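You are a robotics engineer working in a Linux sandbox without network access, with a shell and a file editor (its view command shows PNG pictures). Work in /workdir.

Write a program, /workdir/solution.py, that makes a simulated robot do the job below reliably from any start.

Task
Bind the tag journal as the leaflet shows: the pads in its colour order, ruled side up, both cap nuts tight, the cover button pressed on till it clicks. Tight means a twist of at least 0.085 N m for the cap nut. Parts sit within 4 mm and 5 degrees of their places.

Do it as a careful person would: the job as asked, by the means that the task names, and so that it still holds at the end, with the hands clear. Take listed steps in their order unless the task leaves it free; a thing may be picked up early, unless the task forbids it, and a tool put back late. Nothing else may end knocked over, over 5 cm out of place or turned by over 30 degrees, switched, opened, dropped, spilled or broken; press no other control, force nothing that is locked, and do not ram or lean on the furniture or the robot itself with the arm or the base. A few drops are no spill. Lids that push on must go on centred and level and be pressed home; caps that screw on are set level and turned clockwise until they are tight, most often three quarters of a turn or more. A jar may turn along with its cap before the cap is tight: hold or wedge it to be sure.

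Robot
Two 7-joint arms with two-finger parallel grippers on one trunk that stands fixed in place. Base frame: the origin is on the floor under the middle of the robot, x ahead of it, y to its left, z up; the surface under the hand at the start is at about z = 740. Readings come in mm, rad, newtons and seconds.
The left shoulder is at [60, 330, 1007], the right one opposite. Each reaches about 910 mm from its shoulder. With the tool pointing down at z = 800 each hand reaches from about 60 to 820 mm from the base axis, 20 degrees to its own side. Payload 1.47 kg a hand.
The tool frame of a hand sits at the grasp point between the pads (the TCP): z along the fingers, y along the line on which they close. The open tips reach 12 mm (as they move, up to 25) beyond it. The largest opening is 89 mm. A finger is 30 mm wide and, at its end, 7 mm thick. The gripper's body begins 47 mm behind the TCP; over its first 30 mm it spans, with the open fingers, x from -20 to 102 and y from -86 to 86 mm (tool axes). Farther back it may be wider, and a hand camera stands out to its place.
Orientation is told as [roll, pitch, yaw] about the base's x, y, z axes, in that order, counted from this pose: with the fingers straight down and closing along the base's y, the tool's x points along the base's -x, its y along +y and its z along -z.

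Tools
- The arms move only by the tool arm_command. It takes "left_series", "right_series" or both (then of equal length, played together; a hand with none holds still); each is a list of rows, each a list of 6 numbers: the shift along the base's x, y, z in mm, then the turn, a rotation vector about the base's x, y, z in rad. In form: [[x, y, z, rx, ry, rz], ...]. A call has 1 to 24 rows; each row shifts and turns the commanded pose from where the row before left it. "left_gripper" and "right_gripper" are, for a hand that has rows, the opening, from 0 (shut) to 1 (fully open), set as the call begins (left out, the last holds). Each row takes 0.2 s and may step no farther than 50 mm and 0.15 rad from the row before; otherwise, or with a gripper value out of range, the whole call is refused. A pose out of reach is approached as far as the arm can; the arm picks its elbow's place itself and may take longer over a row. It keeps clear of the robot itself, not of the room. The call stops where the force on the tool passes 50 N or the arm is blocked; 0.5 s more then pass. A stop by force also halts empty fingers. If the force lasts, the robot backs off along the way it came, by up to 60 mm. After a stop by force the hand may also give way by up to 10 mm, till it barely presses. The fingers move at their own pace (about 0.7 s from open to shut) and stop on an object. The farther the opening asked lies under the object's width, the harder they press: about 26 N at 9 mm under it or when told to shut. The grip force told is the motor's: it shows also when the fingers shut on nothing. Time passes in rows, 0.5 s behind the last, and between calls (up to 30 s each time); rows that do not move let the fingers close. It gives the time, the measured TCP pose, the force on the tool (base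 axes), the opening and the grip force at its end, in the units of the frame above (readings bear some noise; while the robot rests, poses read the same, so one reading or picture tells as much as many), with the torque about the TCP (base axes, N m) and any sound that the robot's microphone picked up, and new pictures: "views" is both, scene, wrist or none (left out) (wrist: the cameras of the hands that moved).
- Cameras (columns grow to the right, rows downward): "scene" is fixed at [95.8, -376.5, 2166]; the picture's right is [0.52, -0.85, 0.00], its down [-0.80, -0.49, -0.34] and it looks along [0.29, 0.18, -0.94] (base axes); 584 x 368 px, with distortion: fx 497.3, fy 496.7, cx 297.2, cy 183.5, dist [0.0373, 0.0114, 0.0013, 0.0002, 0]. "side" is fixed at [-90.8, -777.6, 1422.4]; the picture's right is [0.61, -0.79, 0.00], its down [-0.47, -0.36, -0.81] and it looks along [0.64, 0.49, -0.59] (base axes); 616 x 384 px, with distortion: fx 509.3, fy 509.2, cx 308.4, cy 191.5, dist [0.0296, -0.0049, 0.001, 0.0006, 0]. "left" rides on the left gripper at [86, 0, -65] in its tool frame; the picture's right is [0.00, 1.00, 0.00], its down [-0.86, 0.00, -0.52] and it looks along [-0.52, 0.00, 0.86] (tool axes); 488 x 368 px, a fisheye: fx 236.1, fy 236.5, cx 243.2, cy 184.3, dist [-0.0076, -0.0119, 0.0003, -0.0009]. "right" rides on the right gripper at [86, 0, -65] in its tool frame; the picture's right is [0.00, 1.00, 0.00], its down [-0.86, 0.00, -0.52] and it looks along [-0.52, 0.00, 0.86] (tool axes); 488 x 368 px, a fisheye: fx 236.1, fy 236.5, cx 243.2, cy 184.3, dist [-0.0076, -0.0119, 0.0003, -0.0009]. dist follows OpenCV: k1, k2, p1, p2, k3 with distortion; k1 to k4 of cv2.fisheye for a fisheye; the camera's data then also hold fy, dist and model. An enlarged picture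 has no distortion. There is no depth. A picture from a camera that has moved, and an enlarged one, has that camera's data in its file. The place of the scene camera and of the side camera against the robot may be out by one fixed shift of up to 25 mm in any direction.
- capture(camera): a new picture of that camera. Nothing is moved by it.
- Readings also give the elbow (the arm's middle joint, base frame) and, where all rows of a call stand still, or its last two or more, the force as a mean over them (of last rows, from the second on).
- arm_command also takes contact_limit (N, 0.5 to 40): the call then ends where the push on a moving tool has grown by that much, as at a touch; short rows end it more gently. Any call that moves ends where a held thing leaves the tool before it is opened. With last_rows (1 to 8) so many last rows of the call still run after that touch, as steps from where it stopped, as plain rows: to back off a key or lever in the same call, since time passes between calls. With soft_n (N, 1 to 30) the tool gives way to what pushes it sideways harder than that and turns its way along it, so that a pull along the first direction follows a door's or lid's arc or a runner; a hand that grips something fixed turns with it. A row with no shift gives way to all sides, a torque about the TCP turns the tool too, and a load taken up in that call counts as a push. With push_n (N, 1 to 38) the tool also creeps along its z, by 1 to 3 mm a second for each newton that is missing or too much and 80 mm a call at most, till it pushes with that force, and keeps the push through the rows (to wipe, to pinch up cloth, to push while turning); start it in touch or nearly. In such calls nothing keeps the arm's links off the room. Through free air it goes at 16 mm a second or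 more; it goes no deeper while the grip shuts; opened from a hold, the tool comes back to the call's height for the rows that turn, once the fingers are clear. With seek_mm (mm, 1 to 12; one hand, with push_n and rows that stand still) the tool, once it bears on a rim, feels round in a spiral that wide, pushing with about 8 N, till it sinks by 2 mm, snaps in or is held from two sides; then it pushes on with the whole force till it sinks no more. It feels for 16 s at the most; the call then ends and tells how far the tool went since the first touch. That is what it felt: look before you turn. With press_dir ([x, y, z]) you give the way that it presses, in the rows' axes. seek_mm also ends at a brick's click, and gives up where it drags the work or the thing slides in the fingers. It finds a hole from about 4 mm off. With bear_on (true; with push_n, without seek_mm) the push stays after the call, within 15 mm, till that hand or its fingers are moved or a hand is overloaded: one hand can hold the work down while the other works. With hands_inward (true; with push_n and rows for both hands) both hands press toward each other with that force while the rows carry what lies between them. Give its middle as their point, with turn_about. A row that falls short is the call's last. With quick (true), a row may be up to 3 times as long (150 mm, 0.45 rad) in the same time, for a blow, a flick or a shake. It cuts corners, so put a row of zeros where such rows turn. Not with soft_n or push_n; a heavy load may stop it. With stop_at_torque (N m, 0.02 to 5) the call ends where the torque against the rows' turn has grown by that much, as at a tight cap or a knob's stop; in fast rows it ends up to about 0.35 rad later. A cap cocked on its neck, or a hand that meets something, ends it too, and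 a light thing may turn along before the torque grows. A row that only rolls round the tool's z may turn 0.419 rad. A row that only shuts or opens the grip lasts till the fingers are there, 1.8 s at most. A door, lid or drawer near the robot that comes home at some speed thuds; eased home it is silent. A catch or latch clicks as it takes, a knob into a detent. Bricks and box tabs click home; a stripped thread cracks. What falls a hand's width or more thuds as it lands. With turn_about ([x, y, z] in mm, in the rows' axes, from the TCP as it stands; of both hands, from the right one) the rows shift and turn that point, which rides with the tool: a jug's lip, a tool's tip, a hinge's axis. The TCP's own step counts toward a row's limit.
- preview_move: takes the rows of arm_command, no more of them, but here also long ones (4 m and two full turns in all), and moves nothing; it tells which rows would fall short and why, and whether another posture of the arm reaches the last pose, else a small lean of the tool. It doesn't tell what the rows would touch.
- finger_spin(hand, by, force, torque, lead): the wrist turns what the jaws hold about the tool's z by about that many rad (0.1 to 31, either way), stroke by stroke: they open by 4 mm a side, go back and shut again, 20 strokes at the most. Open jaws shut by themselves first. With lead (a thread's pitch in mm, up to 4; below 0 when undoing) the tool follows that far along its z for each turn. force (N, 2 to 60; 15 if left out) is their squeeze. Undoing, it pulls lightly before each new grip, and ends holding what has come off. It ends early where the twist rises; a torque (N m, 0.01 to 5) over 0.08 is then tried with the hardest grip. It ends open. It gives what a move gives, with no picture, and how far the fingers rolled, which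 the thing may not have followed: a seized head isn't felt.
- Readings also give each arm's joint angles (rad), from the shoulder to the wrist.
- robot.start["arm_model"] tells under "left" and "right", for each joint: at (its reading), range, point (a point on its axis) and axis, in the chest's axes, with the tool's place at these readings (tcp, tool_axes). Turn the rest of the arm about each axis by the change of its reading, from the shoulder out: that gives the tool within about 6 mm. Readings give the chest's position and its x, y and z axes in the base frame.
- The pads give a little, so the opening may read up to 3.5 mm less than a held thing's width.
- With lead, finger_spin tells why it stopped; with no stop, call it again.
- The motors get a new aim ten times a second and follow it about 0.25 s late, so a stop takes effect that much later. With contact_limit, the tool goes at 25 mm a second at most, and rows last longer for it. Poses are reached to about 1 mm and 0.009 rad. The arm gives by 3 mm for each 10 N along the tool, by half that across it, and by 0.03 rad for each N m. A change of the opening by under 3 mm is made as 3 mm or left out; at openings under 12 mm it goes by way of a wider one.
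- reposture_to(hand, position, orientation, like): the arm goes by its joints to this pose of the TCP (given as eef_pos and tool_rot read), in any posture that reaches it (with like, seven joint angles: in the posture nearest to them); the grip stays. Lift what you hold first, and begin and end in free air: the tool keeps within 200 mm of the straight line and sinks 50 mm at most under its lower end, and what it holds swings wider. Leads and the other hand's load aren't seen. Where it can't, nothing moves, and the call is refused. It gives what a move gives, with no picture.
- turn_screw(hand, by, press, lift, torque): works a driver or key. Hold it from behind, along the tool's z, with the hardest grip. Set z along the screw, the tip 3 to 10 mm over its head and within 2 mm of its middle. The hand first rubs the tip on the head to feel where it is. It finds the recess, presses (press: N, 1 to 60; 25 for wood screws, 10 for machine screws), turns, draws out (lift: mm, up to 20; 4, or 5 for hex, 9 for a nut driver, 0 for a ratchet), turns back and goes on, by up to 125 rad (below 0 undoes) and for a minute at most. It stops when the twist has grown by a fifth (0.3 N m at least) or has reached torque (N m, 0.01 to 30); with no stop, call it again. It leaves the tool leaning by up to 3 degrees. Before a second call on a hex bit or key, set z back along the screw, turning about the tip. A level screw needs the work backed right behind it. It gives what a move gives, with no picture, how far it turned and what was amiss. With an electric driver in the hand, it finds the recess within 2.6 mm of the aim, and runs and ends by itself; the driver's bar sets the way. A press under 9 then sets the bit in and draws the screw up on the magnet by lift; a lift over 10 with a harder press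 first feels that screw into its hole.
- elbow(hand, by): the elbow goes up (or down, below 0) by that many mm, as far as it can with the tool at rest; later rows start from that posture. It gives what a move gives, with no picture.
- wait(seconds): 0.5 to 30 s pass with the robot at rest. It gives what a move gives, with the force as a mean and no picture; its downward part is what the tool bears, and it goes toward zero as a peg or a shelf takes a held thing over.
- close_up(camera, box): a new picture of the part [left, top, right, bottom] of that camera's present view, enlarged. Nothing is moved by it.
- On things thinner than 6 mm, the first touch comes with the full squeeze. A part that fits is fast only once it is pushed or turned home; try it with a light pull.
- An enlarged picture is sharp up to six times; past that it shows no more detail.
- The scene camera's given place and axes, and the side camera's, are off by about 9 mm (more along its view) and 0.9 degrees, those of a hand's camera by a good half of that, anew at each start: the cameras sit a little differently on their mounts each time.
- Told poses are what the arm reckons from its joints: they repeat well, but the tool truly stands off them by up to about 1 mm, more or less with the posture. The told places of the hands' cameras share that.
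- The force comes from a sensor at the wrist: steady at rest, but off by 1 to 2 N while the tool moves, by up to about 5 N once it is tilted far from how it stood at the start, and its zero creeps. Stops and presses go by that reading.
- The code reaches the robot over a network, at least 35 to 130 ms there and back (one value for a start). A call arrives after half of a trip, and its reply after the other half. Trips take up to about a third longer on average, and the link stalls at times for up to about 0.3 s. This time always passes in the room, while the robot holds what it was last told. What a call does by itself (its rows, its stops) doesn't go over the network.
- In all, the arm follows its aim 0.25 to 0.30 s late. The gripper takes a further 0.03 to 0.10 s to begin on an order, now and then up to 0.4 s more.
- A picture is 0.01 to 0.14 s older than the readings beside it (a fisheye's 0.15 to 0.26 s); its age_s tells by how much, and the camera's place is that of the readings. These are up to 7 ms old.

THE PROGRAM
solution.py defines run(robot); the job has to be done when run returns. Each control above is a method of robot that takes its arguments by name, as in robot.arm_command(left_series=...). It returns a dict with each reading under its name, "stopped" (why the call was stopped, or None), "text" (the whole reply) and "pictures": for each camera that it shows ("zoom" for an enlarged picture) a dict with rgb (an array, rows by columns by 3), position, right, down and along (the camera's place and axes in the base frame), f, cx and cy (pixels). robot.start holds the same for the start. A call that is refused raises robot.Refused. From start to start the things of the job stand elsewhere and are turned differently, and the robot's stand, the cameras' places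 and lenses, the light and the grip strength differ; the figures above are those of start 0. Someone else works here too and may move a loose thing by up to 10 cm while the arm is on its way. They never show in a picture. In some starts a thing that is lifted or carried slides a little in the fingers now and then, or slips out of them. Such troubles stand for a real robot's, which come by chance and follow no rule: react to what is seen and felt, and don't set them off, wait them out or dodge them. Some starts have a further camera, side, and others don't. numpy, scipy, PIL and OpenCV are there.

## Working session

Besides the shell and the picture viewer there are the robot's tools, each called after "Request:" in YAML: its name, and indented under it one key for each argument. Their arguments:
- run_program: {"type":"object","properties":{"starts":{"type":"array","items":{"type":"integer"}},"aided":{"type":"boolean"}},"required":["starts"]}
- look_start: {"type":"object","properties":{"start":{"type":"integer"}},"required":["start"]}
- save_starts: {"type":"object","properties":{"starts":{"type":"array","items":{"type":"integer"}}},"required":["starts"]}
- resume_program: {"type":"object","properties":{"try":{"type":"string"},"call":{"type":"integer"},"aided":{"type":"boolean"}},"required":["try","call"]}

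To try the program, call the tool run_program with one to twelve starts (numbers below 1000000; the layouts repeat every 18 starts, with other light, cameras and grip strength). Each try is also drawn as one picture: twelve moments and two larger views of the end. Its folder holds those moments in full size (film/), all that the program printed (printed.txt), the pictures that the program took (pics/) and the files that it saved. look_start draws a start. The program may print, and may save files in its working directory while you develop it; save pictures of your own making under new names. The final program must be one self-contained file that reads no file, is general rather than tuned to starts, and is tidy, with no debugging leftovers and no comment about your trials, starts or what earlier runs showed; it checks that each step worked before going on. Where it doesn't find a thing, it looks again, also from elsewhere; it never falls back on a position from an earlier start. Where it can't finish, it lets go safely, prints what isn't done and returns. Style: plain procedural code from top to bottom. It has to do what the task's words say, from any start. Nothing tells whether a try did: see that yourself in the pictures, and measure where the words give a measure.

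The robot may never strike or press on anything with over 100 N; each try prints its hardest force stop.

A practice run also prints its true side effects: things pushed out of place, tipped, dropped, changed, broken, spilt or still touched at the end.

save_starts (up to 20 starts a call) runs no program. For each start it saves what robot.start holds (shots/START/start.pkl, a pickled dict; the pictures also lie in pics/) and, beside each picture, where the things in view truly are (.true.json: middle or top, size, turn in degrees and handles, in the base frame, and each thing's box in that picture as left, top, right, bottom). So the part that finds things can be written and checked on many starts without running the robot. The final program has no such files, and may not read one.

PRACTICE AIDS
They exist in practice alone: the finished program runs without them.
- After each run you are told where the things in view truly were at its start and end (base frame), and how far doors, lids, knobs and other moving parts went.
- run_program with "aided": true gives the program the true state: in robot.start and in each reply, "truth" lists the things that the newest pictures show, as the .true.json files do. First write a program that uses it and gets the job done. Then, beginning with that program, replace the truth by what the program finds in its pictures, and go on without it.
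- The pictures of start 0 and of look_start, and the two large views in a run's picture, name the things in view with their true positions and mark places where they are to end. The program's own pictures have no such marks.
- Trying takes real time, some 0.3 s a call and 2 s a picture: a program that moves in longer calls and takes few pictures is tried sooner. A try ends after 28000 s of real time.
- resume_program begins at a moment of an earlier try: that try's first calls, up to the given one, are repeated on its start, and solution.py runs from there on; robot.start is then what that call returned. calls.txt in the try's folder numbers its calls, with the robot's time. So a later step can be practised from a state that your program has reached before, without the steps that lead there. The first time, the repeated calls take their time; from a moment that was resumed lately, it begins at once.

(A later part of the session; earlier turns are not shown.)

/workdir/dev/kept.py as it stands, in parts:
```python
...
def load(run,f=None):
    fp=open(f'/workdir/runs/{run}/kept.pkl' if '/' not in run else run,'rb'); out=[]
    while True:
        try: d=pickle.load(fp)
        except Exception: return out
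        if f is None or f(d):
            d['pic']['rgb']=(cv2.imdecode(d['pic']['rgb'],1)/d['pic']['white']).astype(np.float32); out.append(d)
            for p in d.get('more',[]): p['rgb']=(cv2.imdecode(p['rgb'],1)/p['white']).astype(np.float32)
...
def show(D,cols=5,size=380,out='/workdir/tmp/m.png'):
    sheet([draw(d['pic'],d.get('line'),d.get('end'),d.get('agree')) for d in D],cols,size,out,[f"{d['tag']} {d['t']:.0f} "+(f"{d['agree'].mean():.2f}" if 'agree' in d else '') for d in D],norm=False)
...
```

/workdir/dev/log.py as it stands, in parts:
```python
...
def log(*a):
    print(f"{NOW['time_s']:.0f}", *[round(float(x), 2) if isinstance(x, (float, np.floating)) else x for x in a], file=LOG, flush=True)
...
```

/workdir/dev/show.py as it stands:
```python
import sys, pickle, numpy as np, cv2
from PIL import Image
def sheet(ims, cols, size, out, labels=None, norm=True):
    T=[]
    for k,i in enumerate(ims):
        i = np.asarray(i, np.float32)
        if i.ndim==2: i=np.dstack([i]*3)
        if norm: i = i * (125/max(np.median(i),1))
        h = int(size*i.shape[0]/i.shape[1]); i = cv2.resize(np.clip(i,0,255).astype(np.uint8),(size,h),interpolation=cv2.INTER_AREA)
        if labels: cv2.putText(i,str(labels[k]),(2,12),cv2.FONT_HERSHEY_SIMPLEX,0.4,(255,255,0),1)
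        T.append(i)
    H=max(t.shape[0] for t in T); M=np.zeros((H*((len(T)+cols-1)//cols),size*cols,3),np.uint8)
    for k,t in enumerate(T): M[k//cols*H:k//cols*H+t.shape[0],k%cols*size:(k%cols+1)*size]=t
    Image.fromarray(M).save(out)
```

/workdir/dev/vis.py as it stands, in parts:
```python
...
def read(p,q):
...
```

Request:
run_program:
  starts: [4036,4037,4038,4039,4040,4041,4042,4043,4044,4045,4046,4047]

```text
start 4036: the program ran to its end; ended at 1022 s after 440 calls; force stops 0; side effects: none; picture: runs/080_start4036/film.png
truly, at the start (base frame, mm): paper pad middle [434.0, 86.0, 757.0], turned -91.0 degrees; paper pad middle [531.0, -419.0, 757.0], turned -89.0 degrees; paper pad middle [438.0, -90.0, 757.0], turned -89.0 degrees; paper pad middle [434.0, 174.0, 757.0], turned -91.0 degrees; paper pad middle [533.0, -595.0, 757.0], turned -89.0 degrees; paper pad middle [532.0, -331.0, 757.0], turned -88.0 degrees; paper pad middle [434.0, -2.0, 757.0], turned -91.0 degrees; cover board middle [531.0, -507.0, 758.0], turned -89.0 degrees; binding strip middle [598.0, 190.0, 756.0], turned -75.0 degrees; cap nut middle [726.0, -51.0, 747.0], turned -33.0 degrees; cap nut middle [681.0, -376.0, 747.0], turned 147.0 degrees; cover button middle [768.0, -533.0, 746.0], turned -59.0 degrees; paper rest middle [432.0, 42.0, 747.0], turned -90.0 degrees; fittings board middle [608.0, 156.0, 747.0], turned -75.0 degrees; back board middle [565.0, -200.0, 783.0], turned -90.0 degrees; paper rest middle [528.0, -463.0, 747.0], turned -89.0 degrees
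truly, at the end (base frame, mm): paper pad middle [566.0, -199.0, 759.0], turned -90.0 degrees; paper pad middle [567.0, -199.0, 765.0], turned -91.0 degrees; paper pad middle [567.0, -199.0, 771.0], turned -91.0 degrees; paper pad middle [567.0, -200.0, 777.0], turned -91.0 degrees; paper pad middle [566.0, -199.0, 783.0], turned -91.0 degrees; paper pad middle [566.0, -199.0, 789.0], turned -91.0 degrees; paper pad middle [566.0, -199.0, 795.0], turned -91.0 degrees; cover board middle [565.0, -199.0, 802.0], turned -91.0 degrees; binding strip middle [627.0, -200.0, 804.0], turned -90.0 degrees; cap nut middle [628.0, -218.0, 814.0], turned -154.0 degrees; cap nut middle [628.0, -182.0, 814.0], turned 137.0 degrees; cover button middle [530.0, -198.0, 808.0], turned 22.0 degrees; paper rest middle [528.0, -463.0, 747.0], turned -89.0 degrees; fittings board middle [697.0, -500.0, 743.0], turned -90.0 degrees
The journal is bound.

start 4037: the program ran to its end; ended at 1054 s after 427 calls; force stops 0; side effects: none; picture: runs/080_start4037/film.png
truly, at the start (base frame, mm): paper pad middle [470.0, 62.0, 757.0], turned -74.0 degrees; paper pad middle [612.0, -496.0, 757.0], turned -102.0 degrees; paper pad middle [525.0, -106.0, 757.0], turned -72.0 degrees; paper pad middle [445.0, 146.0, 757.0], turned -74.0 degrees; paper pad middle [574.0, -668.0, 757.0], turned -102.0 degrees; paper pad middle [633.0, -411.0, 757.0], turned -101.0 degrees; paper pad middle [496.0, -23.0, 757.0], turned -74.0 degrees; cover board middle [593.0, -582.0, 758.0], turned -102.0 degrees; binding strip middle [699.0, 100.0, 756.0], turned -68.0 degrees; cap nut middle [803.0, -51.0, 747.0], turned -53.0 degrees; cap nut middle [765.0, -445.0, 747.0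], turned -149.0 degrees; cover button middle [760.0, -272.0, 746.0], turned 49.0 degrees; paper rest middle [481.0, 19.0, 747.0], turned -73.0 degrees; back board middle [615.0, -250.0, 783.0], turned -90.0 degrees; fittings board middle [712.0, 68.0, 747.0], turned -68.0 degrees
truly, at the end (base frame, mm): paper pad middle [616.0, -250.0, 759.0], turned -90.0 degrees; paper pad middle [616.0, -250.0, 765.0], turned -90.0 degrees; paper pad middle [616.0, -250.0, 771.0], turned -90.0 degrees; paper pad middle [617.0, -250.0, 777.0], turned -90.0 degrees; paper pad middle [617.0, -250.0, 783.0], turned -90.0 degrees; paper pad middle [617.0, -250.0, 789.0], turned -90.0 degrees; paper pad middle [616.0, -250.0, 795.0], turned -90.0 degrees; cover board middle [616.0, -250.0, 802.0], turned -90.0 degrees; binding strip middle [678.0, -250.0, 804.0], turned -88.0 degrees; cap nut middle [678.0, -232.0, 814.0], turned -150.0 degrees; cap nut middle [677.0, -268.0, 814.0], turned -88.0 degrees; cover button middle [581.0, -250.0, 808.0], turned 49.0 degrees; paper rest middle [599.0, -538.0, 747.0], turned -102.0 degrees
strip: stopped in row 6 (right hand): the held thing left the tool
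The journal is bound.

start 4038: the program ran to its end; ended at 1083 s after 436 calls; force stops 0; side effects: none; picture: runs/080_start4038/film.png
truly, at the start (base frame, mm): paper pad middle [518.0, 132.0, 757.0], turned -66.0 degrees; paper pad middle [510.0, -423.0, 757.0], turned -82.0 degrees; paper pad middle [596.0, -26.0, 757.0], turned -64.0 degrees; paper pad middle [480.0, 212.0, 757.0], turned -66.0 degrees; paper pad middle [534.0, -597.0, 757.0], turned -82.0 degrees; paper pad middle [500.0, -335.0, 757.0], turned -81.0 degrees; paper pad middle [555.0, 53.0, 757.0], turned -66.0 degrees; cover board middle [522.0, -510.0, 758.0], turned -82.0 degrees; binding strip middle [734.0, 80.0, 756.0], turned -64.0 degrees; cap nut middle [859.0, 103.0, 747.0], turned -27.0 degrees; cap nut middle [733.0, -262.0, 747.0], turned 43.0 degrees; cover button middle [792.0, -244.0, 746.0], turned -138.0 degrees; paper rest middle [535.0, 92.0, 747.0], turned -65.0 degrees; back board middle [615.0, -200.0, 783.0], turned -90.0 degrees
truly, at the end (base frame, mm): paper pad middle [616.0, -199.0, 759.0], turned -90.0 degrees; paper pad middle [616.0, -199.0, 765.0], turned -91.0 degrees; paper pad middle [617.0, -199.0, 771.0], turned -91.0 degrees; paper pad middle [617.0, -199.0, 777.0], turned -91.0 degrees; paper pad middle [616.0, -199.0, 783.0], turned -91.0 degrees; paper pad middle [616.0, -199.0, 789.0], turned -91.0 degrees; paper pad middle [616.0, -199.0, 795.0], turned -91.0 degrees; cover board middle [616.0, -199.0, 802.0], turned -91.0 degrees; binding strip middle [678.0, -199.0, 804.0], turned -91.0 degrees; cap nut middle [677.0, -218.0, 814.0], turned -140.0 degrees; cap nut middle [678.0, -182.0, 814.0], turned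 16.0 degrees; cover button middle [581.0, -199.0, 808.0], turned -75.0 degrees; paper rest middle [513.0, -467.0, 747.0], turned -82.0 degrees
The journal is bound.

start 4039: the program ran to its end; ended at 1078 s after 445 calls; force stops 0; side effects: none; picture: runs/080_start4039/film.png
truly, at the start (base frame, mm): paper pad middle [493.0, 117.0, 757.0], turned -101.0 degrees; paper pad middle [492.0, -409.0, 757.0], turned -112.0 degrees; paper pad middle [467.0, -58.0, 757.0], turned -98.0 degrees; paper pad middle [507.0, 203.0, 757.0], turned -101.0 degrees; paper pad middle [425.0, -572.0, 757.0], turned -112.0 degrees; paper pad middle [528.0, -329.0, 757.0], turned -111.0 degrees; paper pad middle [478.0, 30.0, 757.0], turned -101.0 degrees; cover board middle [458.0, -491.0, 758.0], turned -112.0 degrees; binding strip middle [635.0, 40.0, 756.0], turned -61.0 degrees; cap nut middle [687.0, -197.0, 747.0], turned -116.0 degrees; cap nut middle [702.0, -99.0, 747.0], turned -156.0 degrees; cover button middle [668.0, -622.0, 750.0], turned -80.0 degrees; back board middle [565.0, -200.0, 783.0], turned -90.0 degrees; paper rest middle [484.0, 74.0, 747.0], turned -100.0 degrees; paper rest middle [472.0, -449.0, 747.0], turned -112.0 degrees; fittings board middle [652.0, 9.0, 747.0], turned -61.0 degrees
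truly, at the end (base frame, mm): paper pad middle [566.0, -199.0, 759.0], turned -90.0 degrees; paper pad middle [566.0, -199.0, 765.0], turned -90.0 degrees; paper pad middle [566.0, -199.0, 771.0], turned -90.0 degrees; paper pad middle [566.0, -199.0, 777.0], turned -90.0 degrees; paper pad middle [566.0, -199.0, 783.0], turned -90.0 degrees; paper pad middle [566.0, -200.0, 789.0], turned -90.0 degrees; paper pad middle [566.0, -200.0, 795.0], turned -89.0 degrees; cover board middle [565.0, -200.0, 802.0], turned -90.0 degrees; binding strip middle [627.0, -200.0, 804.0], turned -90.0 degrees; cap nut middle [628.0, -182.0, 814.0], turned -128.0 degrees; cap nut middle [627.0, -218.0, 814.0], turned 49.0 degrees; cover button middle [530.0, -200.0, 808.0], turned -152.0 degrees; paper rest middle [472.0, -449.0, 747.0], turned -112.0 degrees; fittings board middle [678.0, -539.0, 743.0], turned -80.0 degrees
pad 1: stopped in row 4 (right hand): the held thing left the tool
second cap nut: stopped in row 6 (right hand): the held thing left the tool
The journal is bound.

start 4040: the program ran to its end; ended at 1146 s after 485 calls; force stops 0; side effects: none; picture: runs/080_start4040/film.png
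truly, at the start (base frame, mm): paper pad middle [539.0, 222.0, 757.0], turned -86.0 degrees; paper pad middle [427.0, -313.0, 757.0], turned -84.0 degrees; paper pad middle [559.0, 47.0, 757.0], turned -84.0 degrees; paper pad middle [531.0, 310.0, 757.0], turned -86.0 degrees; paper pad middle [446.0, -488.0, 757.0], turned -84.0 degrees; paper pad middle [419.0, -226.0, 757.0], turned -83.0 degrees; paper pad middle [547.0, 134.0, 757.0], turned -86.0 degrees; cover board middle [436.0, -401.0, 758.0], turned -84.0 degrees; binding strip middle [737.0, 181.0, 756.0], turned -97.0 degrees; cap nut middle [841.0, 245.0, 747.0], turned 147.0 degrees; cap nut middle [649.0, -233.0, 747.0], turned 18.0 degrees; cover button middle [610.0, -195.0, 746.0], turned 167.0 degrees; back board middle [565.0, -100.0, 783.0], turned -90.0 degrees; paper rest middle [428.0, -357.0, 747.0], turned -84.0 degrees; paper rest middle [541.0, 178.0, 747.0], turned -85.0 degrees; fittings board middle [733.0, 146.0, 747.0], turned -97.0 degrees
truly, at the end (base frame, mm): paper pad middle [566.0, -100.0, 759.0], turned -90.0 degrees; paper pad middle [566.0, -99.0, 765.0], turned -90.0 degrees; paper pad middle [566.0, -100.0, 771.0], turned -90.0 degrees; paper pad middle [566.0, -100.0, 777.0], turned -90.0 degrees; paper pad middle [566.0, -99.0, 783.0], turned -90.0 degrees; paper pad middle [566.0, -99.0, 789.0], turned -91.0 degrees; paper pad middle [566.0, -99.0, 795.0], turned -90.0 degrees; cover board middle [565.0, -99.0, 802.0], turned -91.0 degrees; binding strip middle [627.0, -100.0, 804.0], turned -91.0 degrees; cap nut middle [628.0, -82.0, 814.0], turned 140.0 degrees; cap nut middle [627.0, -118.0, 814.0], turned -19.0 degrees; cover button middle [530.0,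 -99.0, 808.0], turned -134.0 degrees; paper rest middle [428.0, -357.0, 747.0], turned -84.0 degrees; fittings board middle [697.0, -400.0, 743.0], turned -90.0 degrees
strip: stopped in row 1 (left hand): the held thing left the tool
first cap nut: the fingers did not close on it
The journal is bound.

start 4041: the program ran to its end; ended at 1211 s after 508 calls; force stops 0; side effects: none; picture: runs/080_start4041/film.png
truly, at the start (base frame, mm): paper pad middle [491.0, 92.0, 757.0], turned -77.0 degrees; paper pad middle [573.0, -402.0, 757.0], turned -101.0 degrees; paper pad middle [540.0, -77.0, 757.0], turned -74.0 degrees; paper pad middle [469.0, 177.0, 757.0], turned -77.0 degrees; paper pad middle [539.0, -575.0, 757.0], turned -101.0 degrees; paper pad middle [592.0, -316.0, 757.0], turned -100.0 degrees; paper pad middle [514.0, 7.0, 757.0], turned -77.0 degrees; cover board middle [556.0, -488.0, 758.0], turned -101.0 degrees; binding strip middle [762.0, 108.0, 756.0], turned -63.0 degrees; cap nut middle [698.0, -198.0, 747.0], turned -135.0 degrees; cap nut middle [742.0, -156.0, 747.0], turned 163.0 degrees; cover button middle [726.0, -365.0, 746.0], turned 39.0 degrees; paper rest middle [501.0, 49.0, 747.0], turned -75.0 degrees; paper rest middle [561.0, -444.0, 747.0], turned -101.0 degrees
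truly, at the end (base frame, mm): paper pad middle [566.0, -199.0, 759.0], turned -90.0 degrees; paper pad middle [566.0, -199.0, 765.0], turned -90.0 degrees; paper pad middle [567.0, -199.0, 771.0], turned -90.0 degrees; paper pad middle [566.0, -199.0, 777.0], turned -90.0 degrees; paper pad middle [566.0, -199.0, 783.0], turned -90.0 degrees; paper pad middle [566.0, -200.0, 789.0], turned -90.0 degrees; paper pad middle [566.0, -199.0, 795.0], turned -90.0 degrees; cover board middle [565.0, -199.0, 802.0], turned -90.0 degrees; binding strip middle [628.0, -199.0, 804.0], turned -90.0 degrees; cap nut middle [628.0, -217.0, 814.0], turned -171.0 degrees; cap nut middle [628.0, -181.0, 814.0], turned 101.0 degrees; cover button middle [530.0, -199.0, 808.0], turned 82.0 degrees; paper rest middle [561.0, -444.0, 747.0], turned -101.0 degrees; fittings board middle [697.0, -500.0, 743.0], turned -90.0 degrees
pad 2: stopped in row 5 (right hand): the held thing left the tool
pad 4: stopped in row 7 (right hand): the held thing left the tool
pad 4: stopped in row 6 (right hand): the held thing left the tool
strip: the fingers did not close on it
The journal is bound.

start 4042: the program ran to its end; ended at 1212 s after 514 calls; force stops 0; side effects: none; picture: runs/080_start4042/film.png
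truly, at the start (base frame, mm): paper pad middle [541.0, 174.0, 757.0], turned -87.0 degrees; paper pad middle [463.0, -358.0, 757.0], turned -95.0 degrees; paper pad middle [558.0, -1.0, 757.0], turned -85.0 degrees; paper pad middle [534.0, 262.0, 757.0], turned -87.0 degrees; paper pad middle [449.0, -534.0, 757.0], turned -95.0 degrees; paper pad middle [472.0, -271.0, 757.0], turned -93.0 degrees; paper pad middle [548.0, 87.0, 757.0], turned -87.0 degrees; cover board middle [455.0, -446.0, 758.0], turned -95.0 degrees; binding strip middle [669.0, 184.0, 756.0], turned -95.0 degrees; cap nut middle [794.0, 95.0, 747.0], turned -79.0 degrees; cap nut middle [681.0, -290.0, 747.0], turned -100.0 degrees; cover button middle [802.0, -484.0, 746.0], turned -20.0 degrees; back board middle [565.0, -150.0, 783.0], turned -90.0 degrees; paper rest middle [543.0, 130.0, 747.0], turned -86.0 degrees; fittings board middle [666.0, 149.0, 747.0], turned -95.0 degrees; paper rest middle [456.0, -402.0, 747.0], turned -95.0 degrees
truly, at the end (base frame, mm): paper pad middle [567.0, -150.0, 759.0], turned -90.0 degrees; paper pad middle [566.0, -150.0, 765.0], turned -90.0 degrees; paper pad middle [567.0, -150.0, 771.0], turned -90.0 degrees; paper pad middle [566.0, -150.0, 777.0], turned -90.0 degrees; paper pad middle [566.0, -150.0, 783.0], turned -90.0 degrees; paper pad middle [566.0, -150.0, 789.0], turned -91.0 degrees; paper pad middle [566.0, -150.0, 795.0], turned -90.0 degrees; cover board middle [565.0, -150.0, 802.0], turned -90.0 degrees; binding strip middle [627.0, -151.0, 804.0], turned -91.0 degrees; cap nut middle [627.0, -168.0, 814.0], turned -178.0 degrees; cap nut middle [628.0, -132.0, 814.0], turned -118.0 degrees; cover button middle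 [530.0, -150.0, 808.0], turned -112.0 degrees; paper rest middle [456.0, -402.0, 747.0], turned -95.0 degrees; fittings board middle [697.0, -450.0, 743.0], turned -90.0 degrees
second cap nut: it does not sit in the fingers as it should
second cap nut: stopped in row 9 (right hand): the held thing left the tool
button: the fingers did not close on it
The journal is bound.

start 4043: the program ran to its end; ended at 1025 s after 418 calls; force stops 0; side effects: none; picture: runs/080_start4043/film.png
truly, at the start (base frame, mm): paper pad middle [508.0, 129.0, 757.0], turned -82.0 degrees; paper pad middle [583.0, -418.0, 757.0], turned -97.0 degrees; paper pad middle [541.0, -43.0, 757.0], turned -79.0 degrees; paper pad middle [493.0, 216.0, 757.0], turned -82.0 degrees; paper pad middle [562.0, -593.0, 757.0], turned -97.0 degrees; paper pad middle [595.0, -331.0, 757.0], turned -96.0 degrees; paper pad middle [522.0, 43.0, 757.0], turned -82.0 degrees; cover board middle [572.0, -506.0, 758.0], turned -97.0 degrees; binding strip middle [777.0, 126.0, 756.0], turned -118.0 degrees; cap nut middle [648.0, -112.0, 747.0], turned -140.0 degrees; cap nut middle [515.0, -714.0, 747.0], turned 20.0 degrees; cover button middle [707.0, -287.0, 746.0], turned -30.0 degrees; paper rest middle [514.0, 86.0, 747.0], turned -80.0 degrees; back board middle [565.0, -200.0, 783.0], turned -90.0 degrees
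truly, at the end (base frame, mm): paper pad middle [566.0, -199.0, 759.0], turned -91.0 degrees; paper pad middle [566.0, -199.0, 765.0], turned -91.0 degrees; paper pad middle [566.0, -199.0, 771.0], turned -90.0 degrees; paper pad middle [566.0, -199.0, 777.0], turned -91.0 degrees; paper pad middle [566.0, -199.0, 783.0], turned -90.0 degrees; paper pad middle [566.0, -199.0, 789.0], turned -91.0 degrees; paper pad middle [566.0, -199.0, 795.0], turned -91.0 degrees; cover board middle [565.0, -199.0, 802.0], turned -91.0 degrees; binding strip middle [627.0, -200.0, 804.0], turned -91.0 degrees; cap nut middle [627.0, -218.0, 814.0], turned 156.0 degrees; cap nut middle [628.0, -182.0, 814.0], turned 61.0 degrees; cover button middle [530.0, -199.0, 808.0], turned 0.0 degrees; paper rest middle [574.0, -461.0, 747.0], turned -97.0 degrees; fittings board middle [697.0, -500.0, 743.0], turned -90.0 degrees
pad 2: stopped in row 13 (right hand): the held thing left the tool
pad 6: stopped in row 10 (right hand): the held thing left the tool
The journal is bound.

start 4044: the program ran to its end; ended at 1070 s after 422 calls; force stops 0; side effects: none; picture: runs/080_start4044/film.png
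truly, at the start (base frame, mm): paper pad middle [496.0, 114.0, 757.0], turned -102.0 degrees; paper pad middle [478.0, -438.0, 757.0], turned -75.0 degrees; paper pad middle [467.0, -60.0, 757.0], turned -100.0 degrees; paper pad middle [512.0, 200.0, 757.0], turned -102.0 degrees; paper pad middle [525.0, -608.0, 757.0], turned -75.0 degrees; paper pad middle [457.0, -353.0, 757.0], turned -74.0 degrees; paper pad middle [479.0, 27.0, 757.0], turned -102.0 degrees; cover board middle [501.0, -523.0, 758.0], turned -75.0 degrees; binding strip middle [641.0, 20.0, 756.0], turned -81.0 degrees; cap nut middle [615.0, -42.0, 747.0], turned 95.0 degrees; cap nut middle [750.0, -361.0, 747.0], turned -62.0 degrees; cover button middle [686.0, -288.0, 746.0], turned -71.0 degrees; paper rest middle [486.0, 71.0, 747.0], turned -101.0 degrees; back board middle [565.0, -200.0, 783.0], turned -90.0 degrees; fittings board middle [647.0, -15.0, 747.0], turned -81.0 degrees
truly, at the end (base frame, mm): paper pad middle [566.0, -199.0, 759.0], turned -90.0 degrees; paper pad middle [566.0, -199.0, 765.0], turned -91.0 degrees; paper pad middle [567.0, -199.0, 771.0], turned -91.0 degrees; paper pad middle [567.0, -199.0, 777.0], turned -91.0 degrees; paper pad middle [566.0, -199.0, 783.0], turned -91.0 degrees; paper pad middle [566.0, -199.0, 789.0], turned -91.0 degrees; paper pad middle [566.0, -199.0, 795.0], turned -91.0 degrees; cover board middle [566.0, -199.0, 802.0], turned -91.0 degrees; binding strip middle [627.0, -200.0, 804.0], turned -89.0 degrees; cap nut middle [628.0, -182.0, 814.0], turned 41.0 degrees; cap nut middle [628.0, -218.0, 814.0], turned -39.0 degrees; cover button middle [531.0, -198.0, 808.0], turned -10.0 degrees; paper rest middle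 [487.0, -481.0, 747.0], turned -75.0 degrees; fittings board middle [697.0, -500.0, 743.0], turned -90.0 degrees
first cap nut: stopped in row 7 (left hand): the held thing left the tool
button: the fingers did not close on it
The journal is bound.

start 4045: the program ran to its end; ended at 1208 s after 512 calls; force stops 0; side effects: none; picture: runs/080_start4045/film.png
truly, at the start (base frame, mm): paper pad middle [565.0, 147.0, 757.0], turned -78.0 degrees; paper pad middle [613.0, -384.0, 757.0], turned -73.0 degrees; paper pad middle [609.0, -24.0, 757.0], turned -76.0 degrees; paper pad middle [545.0, 232.0, 757.0], turned -78.0 degrees; paper pad middle [665.0, -552.0, 757.0], turned -73.0 degrees; paper pad middle [589.0, -299.0, 757.0], turned -72.0 degrees; paper pad middle [585.0, 61.0, 757.0], turned -78.0 degrees; cover board middle [639.0, -468.0, 758.0], turned -73.0 degrees; binding strip middle [779.0, 231.0, 756.0], turned -97.0 degrees; cap nut middle [777.0, -63.0, 747.0], turned -32.0 degrees; cap nut middle [782.0, -329.0, 747.0], turned 155.0 degrees; cover button middle [823.0, -337.0, 746.0], turned 164.0 degrees; paper rest middle [574.0, 103.0, 747.0], turned -77.0 degrees; back board middle [665.0, -150.0, 783.0], turned -90.0 degrees; fittings board middle [775.0, 197.0, 747.0], turned -97.0 degrees
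truly, at the end (base frame, mm): paper pad middle [666.0, -149.0, 759.0], turned -90.0 degrees; paper pad middle [667.0, -149.0, 765.0], turned -91.0 degrees; paper pad middle [667.0, -149.0, 771.0], turned -91.0 degrees; paper pad middle [666.0, -149.0, 777.0], turned -90.0 degrees; paper pad middle [667.0, -149.0, 783.0], turned -90.0 degrees; paper pad middle [666.0, -148.0, 789.0], turned -91.0 degrees; paper pad middle [666.0, -148.0, 795.0], turned -91.0 degrees; cover board middle [665.0, -148.0, 802.0], turned -91.0 degrees; binding strip middle [727.0, -149.0, 804.0], turned -89.0 degrees; cap nut middle [728.0, -167.0, 814.0], turned -157.0 degrees; cap nut middle [728.0, -131.0, 814.0], turned -152.0 degrees; cover button middle [630.0, -148.0, 808.0], turned -130.0 degrees; paper rest middle [623.0, -427.0, 747.0], turned -73.0 degrees
pad 4: stopped in row 7 (right hand): the held thing left the tool
pad 4: stopped in row 5 (right hand): the held thing left the tool
pad 4: stopped in row 5 (right hand): the held thing left the tool
second cap nut: the fingers did not close on it
The journal is bound.

start 4046: the program ran to its end; ended at 1137 s after 459 calls; force stops 0; side effects: none; picture: runs/080_start4046/film.png
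truly, at the start (base frame, mm): paper pad middle [618.0, 144.0, 757.0], turned -91.0 degrees; paper pad middle [647.0, -423.0, 757.0], turned -80.0 degrees; paper pad middle [621.0, -32.0, 757.0], turned -89.0 degrees; paper pad middle [619.0, 232.0, 757.0], turned -91.0 degrees; paper pad middle [676.0, -596.0, 757.0], turned -80.0 degrees; paper pad middle [634.0, -335.0, 757.0], turned -79.0 degrees; paper pad middle [618.0, 56.0, 757.0], turned -91.0 degrees; cover board middle [661.0, -509.0, 758.0], turned -80.0 degrees; binding strip middle [862.0, 112.0, 756.0], turned -90.0 degrees; cap nut middle [706.0, -123.0, 747.0], turned 155.0 degrees; cap nut middle [534.0, -225.0, 747.0], turned 41.0 degrees; cover button middle [764.0, -297.0, 746.0], turned 168.0 degrees; paper rest middle [617.0, 100.0, 747.0], turned -90.0 degrees; back board middle [665.0, -200.0, 783.0], turned -90.0 degrees
truly, at the end (base frame, mm): paper pad middle [666.0, -199.0, 759.0], turned -91.0 degrees; paper pad middle [666.0, -200.0, 765.0], turned -90.0 degrees; paper pad middle [666.0, -199.0, 771.0], turned -91.0 degrees; paper pad middle [666.0, -199.0, 777.0], turned -91.0 degrees; paper pad middle [666.0, -200.0, 783.0], turned -91.0 degrees; paper pad middle [667.0, -199.0, 789.0], turned -91.0 degrees; paper pad middle [666.0, -199.0, 795.0], turned -91.0 degrees; cover board middle [666.0, -199.0, 802.0], turned -91.0 degrees; binding strip middle [727.0, -200.0, 804.0], turned -91.0 degrees; cap nut middle [727.0, -218.0, 814.0], turned 44.0 degrees; cap nut middle [728.0, -182.0, 814.0], turned 12.0 degrees; cover button middle [631.0, -199.0, 808.0], turned -164.0 degrees; paper rest middle [651.0, -466.0, 747.0], turned -80.0 degrees
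pad 1: stopped in row 9 (right hand): the held thing left the tool
pad 1: stopped in row 12 (right hand): the held thing left the tool
pad 6: stopped in row 7 (right hand): the held thing left the tool
pad 6: stopped in row 9 (right hand): the held thing left the tool
button: stopped in row 14 (right hand): the held thing left the tool
The journal is bound.

start 4047: the program ran to its end; ended at 1146 s after 501 calls; force stops 0; side effects: none; picture: runs/080_start4047/film.png
truly, at the start (base frame, mm): paper pad middle [488.0, 114.0, 757.0], turned -110.0 degrees; paper pad middle [497.0, -419.0, 757.0], turned -110.0 degrees; paper pad middle [434.0, -54.0, 757.0], turned -108.0 degrees; paper pad middle [517.0, 197.0, 757.0], turned -110.0 degrees; paper pad middle [438.0, -585.0, 757.0], turned -110.0 degrees; paper pad middle [528.0, -337.0, 757.0], turned -108.0 degrees; paper pad middle [460.0, 31.0, 757.0], turned -110.0 degrees; cover board middle [467.0, -502.0, 758.0], turned -110.0 degrees; binding strip middle [663.0, 128.0, 756.0], turned -98.0 degrees; cap nut middle [728.0, 202.0, 747.0], turned 46.0 degrees; cap nut middle [712.0, -470.0, 753.0], turned -63.0 degrees; cover button middle [707.0, -279.0, 746.0], turned 63.0 degrees; back board middle [565.0, -200.0, 783.0], turned -90.0 degrees; paper rest middle [473.0, 73.0, 747.0], turned -109.0 degrees; fittings board middle [658.0, 94.0, 747.0], turned -98.0 degrees; paper rest middle [479.0, -460.0, 747.0], turned -110.0 degrees
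truly, at the end (base frame, mm): paper pad middle [567.0, -199.0, 759.0], turned -90.0 degrees; paper pad middle [566.0, -199.0, 765.0], turned -90.0 degrees; paper pad middle [566.0, -199.0, 771.0], turned -90.0 degrees; paper pad middle [566.0, -199.0, 777.0], turned -90.0 degrees; paper pad middle [566.0, -199.0, 783.0], turned -90.0 degrees; paper pad middle [566.0, -199.0, 789.0], turned -91.0 degrees; paper pad middle [566.0, -199.0, 795.0], turned -91.0 degrees; cover board middle [565.0, -199.0, 802.0], turned -90.0 degrees; binding strip middle [627.0, -199.0, 804.0], turned -90.0 degrees; cap nut middle [628.0, -181.0, 814.0], turned -22.0 degrees; cap nut middle [628.0, -217.0, 814.0], turned -68.0 degrees; cover button middle [530.0, -199.0, 808.0], turned 94.0 degrees; paper rest middle [479.0, -460.0, 747.0], turned -110.0 degrees; fittings board middle [688.0, -500.0, 743.0], turned -99.0 degrees
pad 7: stopped in row 5 (right hand): the held thing left the tool
pad 7: stopped in row 1 (right hand): the held thing left the tool
strip: the fingers did not close on it
strip: stopped in row 6 (right hand): the held thing left the tool
The journal is bound.
```

```bash
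cd /workdir; cat dev/kept.py | head -40; grep -h "lower" runs/080_*/log.txt | awk '$3>8' | wc -l; grep -h "lower" runs/080_*/log.txt | wc -l; grep -c "tip over\|draw\|push along\|turn over" runs/080_*/log.txt | tr '\n' ' '; grep -H "measure strip" runs/080_start40{37,40,47}/log.txt runs/064_start40{15,20}/log.txt | cut -c6-140
```

```text
import pickle,glob,cv2,numpy as np,sys,re
sys.path.insert(0,'/workdir/dev')
import sol
from sol import *
from show import sheet
sol.log=lambda *a:None; sol.keep=lambda *a,**k:None
np.set_printoptions(suppress=True, linewidth=220, precision=2)
def load(run,f=None):
    fp=open(f'/workdir/runs/{run}/kept.pkl' if '/' not in run else run,'rb'); out=[]
    while True:
        try: d=pickle.load(fp)
        except Exception: return out
        if f is None or f(d):
            d['pic']['rgb']=(cv2.imdecode(d['pic']['rgb'],1)/d['pic']['white']).astype(np.float32); out.append(d)
            for p in d.get('more',[]): p['rgb']=(cv2.imdecode(p['rgb'],1)/p['white']).astype(np.float32)
def draw(p,line=None,pose=None,ag=None):
    im=np.clip(p['rgb']*110/max(np.median(p['rgb']),35),0,255).astype(np.uint8).copy()
    if line is not None:
        for k,(u,v) in enumerate(project(p,place(pose,line[:,:3]))):
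            if abs(u)+abs(v)<5000: cv2.circle(im,(int(round(u*8)),int(round(v*8))),8,(0,255,0) if ag is None or ag[k] else (255,0,0),-1,cv2.LINE_AA,3)
    return im
def show(D,cols=5,size=380,out='/workdir/tmp/m.png'):
    sheet([draw(d['pic'],d.get('line'),d.get('end'),d.get('agree')) for d in D],cols,size,out,[f"{d['tag']} {d['t']:.0f} "+(f"{d['agree'].mean():.2f}" if 'agree' in d else '') for d in D],norm=False)
if __name__=='__main__':
    a,b=float(sys.argv[2]),float(sys.argv[3]); show(load(sys.argv[1],lambda d:a<=d['t']<=b and (len(sys.argv)<5 or eval(sys.argv[4]))))
6
149
runs/080_start4036/log.txt:0 runs/080_start4037/log.txt:0 runs/080_start4038/log.txt:0 runs/080_start4039/log.txt:0 runs/080_start4040/log.txt:0 runs/080_start4041/log.txt:0 runs/080_start4042/log.txt:0 runs/080_start4043/log.txt:0 runs/080_start4044/log.txt:0 runs/080_start4045/log.txt:0 runs/080_start4046/log.txt:0 runs/080_start4047/log.txt:0 080_start4037/log.txt:429 measure strip [699.33 100.5  758.62   0.38   0.09  -0.  ] [0.9]
080_start4037/log.txt:462 measure strip [619.61  80.05 743.32   0.86   0.     0.01] [0.96]
080_start4037/log.txt:492 measure strip [ 678.09 -249.81  804.75   -0.01    0.     -0.04] [0.95]
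080_start4040/log.txt:497 measure strip [736.53 180.31 759.01  -0.13  -0.08  -0.04] [0.78 0.75 0.79 0.77 0.75 0.79 0.73 0.75 0.68]
080_start4040/log.txt:520 measure strip [738.15 174.08 758.79  -0.26  -0.02  -0.04] [0.7  0.69 0.69 0.69 0.69 0.68 0.6  0.62 0.63]
080_start4040/log.txt:552 measure strip [420.59  38.91 742.82  -0.7    0.07  -0.  ] [0.9]
080_start4040/log.txt:583 measure strip [ 628.58 -100.73  804.04   -0.      0.1    -0.02] [0.96]
080_start4047/log.txt:496 measure strip [661.7  128.93 758.99  -0.16  -0.18  -0.05] [0.64 0.65 0.64 0.64 0.64 0.7  0.69 0.6  0.62]
080_start4047/log.txt:519 measure strip [661.87 119.69 759.75  -0.3    0.    -0.01] [0.68 0.69 0.68 0.69 0.62 0.62 0.62 0.71 0.57]
080_start4047/log.txt:552 measure strip [621.17 -40.75 742.76  -0.7    0.1    0.  ] [0.99]
080_start4047/log.txt:579 measure strip [626.83 -85.69 743.16  -0.5    0.09  -0.  ] [0.99]
080_start4047/log.txt:614 measure strip [ 628.13 -197.7   804.27    0.      0.11   -0.03] [0.98]
064_start4015/log.txt:483 measure strip [713.43 278.39 759.54   0.06  -0.02   0.01] [0.8  0.82 0.8  0.8  0.82 0.84 0.66 0.85 0.77]
064_start4015/log.txt:509 measure strip [714.19 280.81 759.61   0.07  -0.04   0.01] [0.81 0.8  0.82 0.84 0.8  0.87]
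064_start4015/log.txt:544 measure strip [376.51  78.35 743.65   0.87   0.01  -0.02] [1.]
064_start4015/log.txt:569 measure strip [380.59  77.13 743.82   0.87   0.01  -0.02] [1.]
064_start4015/log.txt:603 measure strip [379.44  39.21 743.45  -0.86   0.08  -0.  ] [0.99]
064_start4015/log.txt:634 measure strip [391.68  25.24 744.11  -1.15   0.07  -0.01] [0.99]
064_start4015/log.txt:668 measure strip [626.81 -99.38 805.62   0.01  -0.01  -0.01] [0.97]
064_start4020/log.txt:475 measure strip [733.4   80.52 757.34   0.47   0.18   0.01] [0.8  0.83 0.81 0.82 0.86]
064_start4020/log.txt:516 measure strip [460.47 -59.54 743.58  -0.7    0.1   -0.  ] [0.86]
064_start4020/log.txt:543 measure strip [464.19  27.03 743.61  -0.71   0.14   0.  ] [0.92]
064_start4020/log.txt:571 measure strip [440.02 -20.02 741.89  -0.87   0.08   0.  ] [0.91]
064_start4020/log.txt:600 measure strip [ 623.98 -100.33  744.05    1.3    -0.04   -0.01] [1.]
064_start4020/log.txt:628 measure strip [ 677.05 -199.49  804.41    0.01    0.17   -0.  ] [0.78 0.79 0.81 0.93]
```

```bash
cd /workdir; python3 - <<'E'
import sys; sys.path.insert(0,'dev')
from kept import *
D=[]
for run,ts in (('080_start4037',(429,462,492)),('080_start4040',(497,520,552)),('080_start4047',(496,519,552,579)),('064_start4020',(475,516,543,571,600))):
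    for t in ts:
        L=load(run,lambda d:d['tag']=='fit' and abs(d['t']-t)<0.8)
        if L: d=L[-1]; d.pop('line'); D.append(d)
show(D,cols=5,size=300)
E
```

```text
(no output)
```

View /workdir/tmp/m.png

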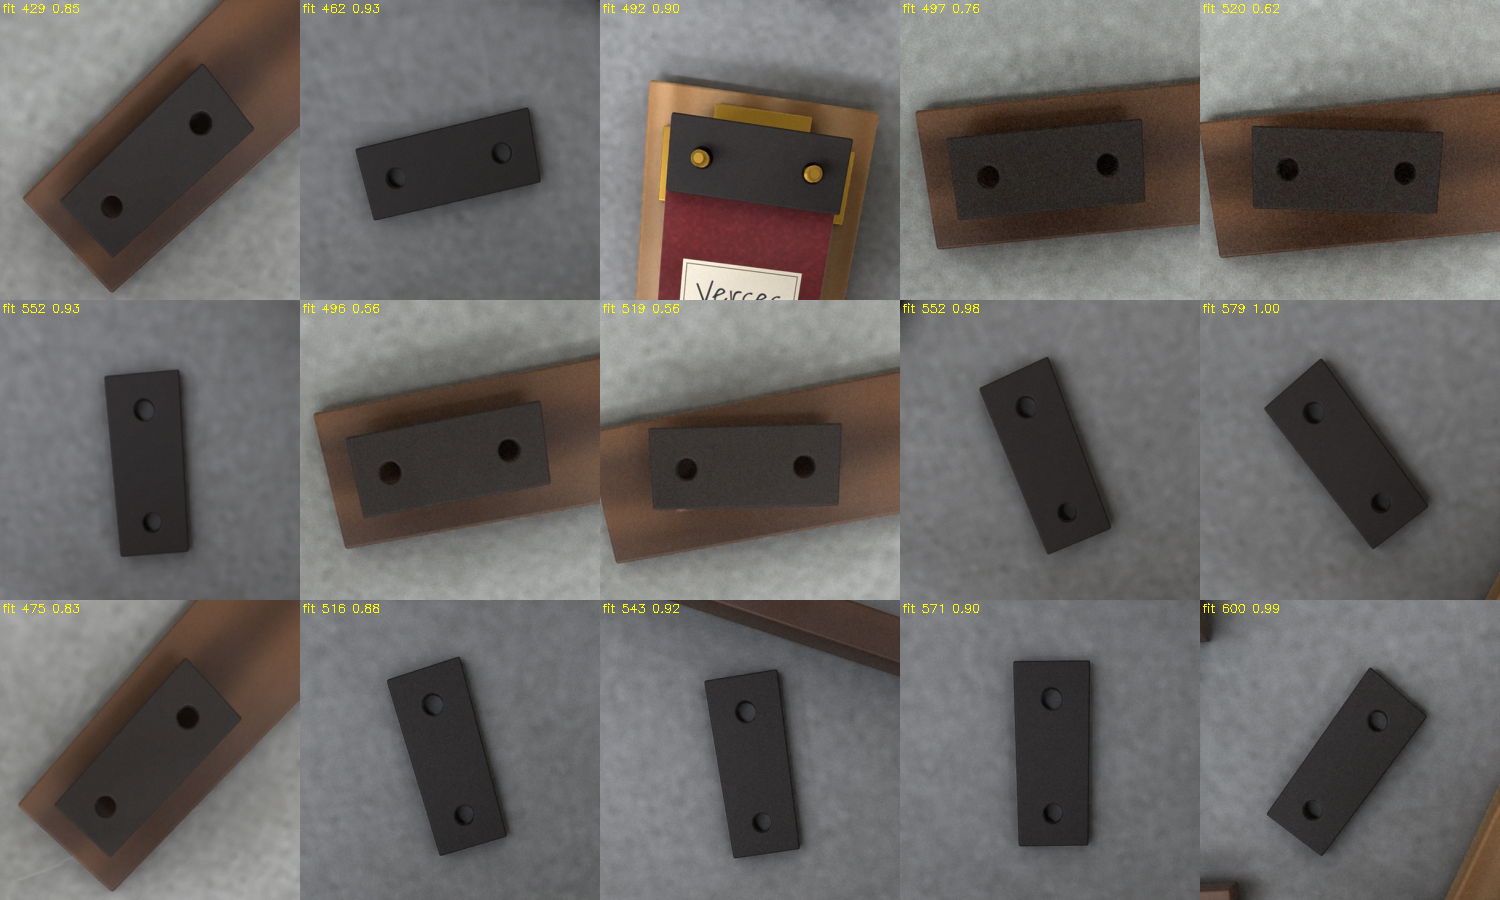

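```bash
cd /workdir; cat > dev/margins.py <<'E'
import glob,re,sys,numpy as np,collections
M=collections.defaultdict(list)
def nums(s): return [float(x) for x in re.findall(r'-?\d+\.?\d*',s)]
for d in sys.argv[1:]:
    try: L=open(d+'/log.txt').read().split('\n')
    except: continue
    seen=set(); part=None
    for l in L:
        w=l.split()
        if len(w)<3: continue
        tag=d[5:8]+':'+d.split('start')[1]+'@'+w[0]
        if w[1]=='PART': part=' '.join(w[2:])
        last=nums(l[l.rfind('['):]) if '[' in l else []
        if w[1]=='measure':
            first=part not in seen; seen.add(part)
            M['measure '+w[2]+(' first' if first else ' later')].append((max(last),tag))
        if w[1:3]==['in','hand']: M['in hand '+w[3]].append((max(last),tag))
        if w[1:3]==['seated','nut']: M['seated nut'].append((max(last),tag)); M['seated nut z(-)'].append((-nums(l.split('[')[1])[2],tag))
        if w[1]=='pin': M['pin '+w[2]+' ring'].append((float(w[-2]),tag)); M['pin '+w[2]+' agree'].append((float(w[-1]),tag))
        if w[1]=='calibrate': M['calibrate'].append((float(l.split(']')[1].split()[0]),tag))
        if w[1]=='leaflet': M['leaflet'].append((float(w[-1]),tag))
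        if w[1]=='read':
            c=np.array(last).reshape(7,3); M['read gap'].append((round(min(np.linalg.norm(c[i]-c[j]) for i in range(7) for j in range(i)),2),tag))
for k,v in sorted(M.items()):
    v.sort(); print(f'{k:24s} n={len(v):4d} med={v[len(v)//2][0]:.2f} p5={v[len(v)//20][0]:.2f} low:',' '.join(f'{a:.2f}({t})' for a,t in v[:4]))
E
python3 dev/margins.py runs/080_* runs/064_* runs/058_* runs/050_* runs/048_* runs/079_* runs/072_*
```

```text
calibrate                n= 128 med=0.99 p5=0.96 low: 0.51(048:2026@145) 0.52(048:2026@119) 0.91(058:4000@110) 0.92(080:4042@109)
in hand cover            n=  74 med=0.96 p5=0.90 low: 0.88(080:4042@429) 0.89(064:4020@441) 0.90(048:2018@412) 0.90(050:2033@424)
in hand nut              n= 117 med=0.92 p5=0.83 low: 0.75(080:4042@868) 0.80(064:4013@809) 0.82(050:3013@636) 0.82(080:4040@696)
in hand pad              n= 475 med=0.89 p5=0.78 low: 0.75(048:2022@353) 0.75(080:4046@276) 0.76(048:2027@271) 0.76(048:2027@308)
in hand strip            n=  71 med=0.98 p5=0.86 low: 0.80(048:2016@582) 0.81(048:2024@667) 0.84(080:4040@566) 0.86(050:2029@532)
leaflet                  n= 126 med=0.25 p5=0.24 low: 0.24(048:2018@37) 0.24(048:2020@37) 0.24(050:2028@37) 0.24(058:2020@38)
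measure button first     n=  55 med=1.00 p5=0.80 low: 0.70(058:3013@942) 0.77(050:3013@1034) 0.80(048:2023@961) 0.80(064:4021@1050)
measure button later     n=  34 med=1.00 p5=0.78 low: 0.77(050:2029@1069) 0.78(048:2022@1066) 0.82(080:4045@1180) 0.85(080:4038@1057)
measure cover first      n=  63 med=0.96 p5=0.93 low: 0.93(050:2032@370) 0.93(050:3017@397) 0.93(058:4000@379) 0.93(064:4023@384)
measure cover later      n=  66 med=1.00 p5=0.97 low: 0.93(048:2021@400) 0.94(050:3013@458) 0.96(080:4038@407) 0.97(050:3015@409)
measure nut first        n= 110 med=1.00 p5=0.81 low: 0.44(048:2020@943) 0.78(064:4020@902) 0.79(080:4044@558) 0.80(064:4021@844)
measure nut later        n=  54 med=0.98 p5=0.80 low: 0.78(050:2029@840) 0.79(064:4020@944) 0.80(048:2022@620) 0.80(064:4016@840)
measure pad first        n= 441 med=1.00 p5=0.97 low: 0.93(050:3013@166) 0.94(079:4033@163) 0.95(048:2019@168) 0.95(048:2020@170)
measure pad later        n= 510 med=0.97 p5=0.90 low: 0.85(048:2026@219) 0.86(048:2017@174) 0.86(058:3013@192) 0.87(048:2025@169)
measure strip first      n=  55 med=0.85 p5=0.70 low: 0.69(048:2027@444) 0.70(080:4043@469) 0.70(080:4047@496) 0.71(050:2030@564)
measure strip later      n= 128 med=0.94 p5=0.82 low: 0.70(080:4040@520) 0.71(080:4047@519) 0.80(064:4022@542) 0.81(048:2022@557)
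pin post agree           n=1551 med=1.00 p5=0.90 low: 0.73(050:2028@300) 0.75(048:2026@410) 0.77(050:3004@163) 0.77(064:4023@307)
pin post ring            n=1551 med=0.91 p5=0.72 low: 0.55(058:4000@303) 0.56(080:4040@376) 0.59(064:4020@356) 0.60(050:2029@340)
pin stud agree           n=  56 med=1.00 p5=1.00 low: 1.00(048:2016@1076) 1.00(048:2017@988) 1.00(048:2018@1004) 1.00(048:2019@898)
pin stud ring            n=  56 med=0.96 p5=0.93 low: 0.91(058:3013@936) 0.92(064:4023@1014) 0.93(050:3013@1028) 0.93(058:4000@970)
read gap                 n=  63 med=0.27 p5=0.25 low: 0.24(058:4000@41) 0.25(050:2030@42) 0.25(050:2033@42) 0.25(079:4033@42)
seated nut               n= 110 med=0.98 p5=0.87 low: 0.83(048:2023@740) 0.83(080:4039@718) 0.85(048:2025@722) 0.85(050:3004@915)
seated nut z(-)          n= 110 med=1.46 p5=0.39 low: -0.06(064:4020@868) 0.03(048:2024@1159) 0.21(064:4015@1111) 0.28(064:4020@1287)
```

```bash
cd /workdir && cat dev/build.sh && dev/build.sh && wc solution.py && grep -nE "log\(|keep\(|checkpoint|open\(|imwrite|truth|start [0-9]" solution.py; awk 'length>120' solution.py | wc -l; python -c "import ast;ast.parse(open('solution.py').read())"; diff dev/final_v11.py solution.py; cat dev/ok.sh
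```

```text
#!/bin/bash
cd /workdir
if [ "$1" = dev ]; then cat dev/sol.py dev/log.py $2 > solution.py; else grep -v '# dev$' dev/sol.py > solution.py; fi
python3 -m py_compile solution.py && wc -l solution.py
1299 solution.py
 1299  8620 63010 solution.py
341:    level = np.log(sample(pic, points) + 2)
427:        tint = np.log(inner / np.median(profile[:, 0], 0))
512:        light = np.log(sample(pic, points).mean(-1) + 2)
533:        level = np.log(sample(pic, place(face, middles + shift + swatch)) + 2)
538:            paper = np.log(sample(pic, place(face, middles + shift + 0.4 * swatch + [16, 20, 0])) + 2)
580:        right, between, left = (np.log(sample(pic, place(pose, grid([end, y, 0], 3, 1))) + 2) for y in (-18, 0, 18))
681:    level = cv2.GaussianBlur(np.log(sample(pic, points) + 2), (0, 0), 1)
695:    light = cv2.GaussianBlur(np.log(sample(pics[0], points)[..., 1] + 2), (0, 0), 1)
718:    face = np.log(sample(pic, place(pose, grid([0, 0, 0], 20, 0.25))).mean(-1) + 2)
726:    light = cv2.GaussianBlur(np.log(sample(pic, points).mean(-1) + 2), (0, 0), 1.5)
769:    gx, gy = np.gradient(cv2.GaussianBlur(np.log(sample(pic, grid(rough, 12, 0.5)).mean(-1) + 2), (0, 0), 1))
0
30c30
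< NUDGES = ((0, 0), (0, 0), (0, 1.2), (0, -1.2), (1.2, 0), (-1.2, 0))
---
> NUDGES = ((0, 0), (0, 0), (-1.2, 0), (1.2, 0), (0, 1.2), (0, -1.2))
#!/bin/bash
# usage: dev/ok.sh NNN -> what each try printed
for d in /workdir/runs/$1_start*; do echo "$(basename $d): $(tr '\n' '|' < $d/printed.txt | cut -c1-${2:-330})"; done
```

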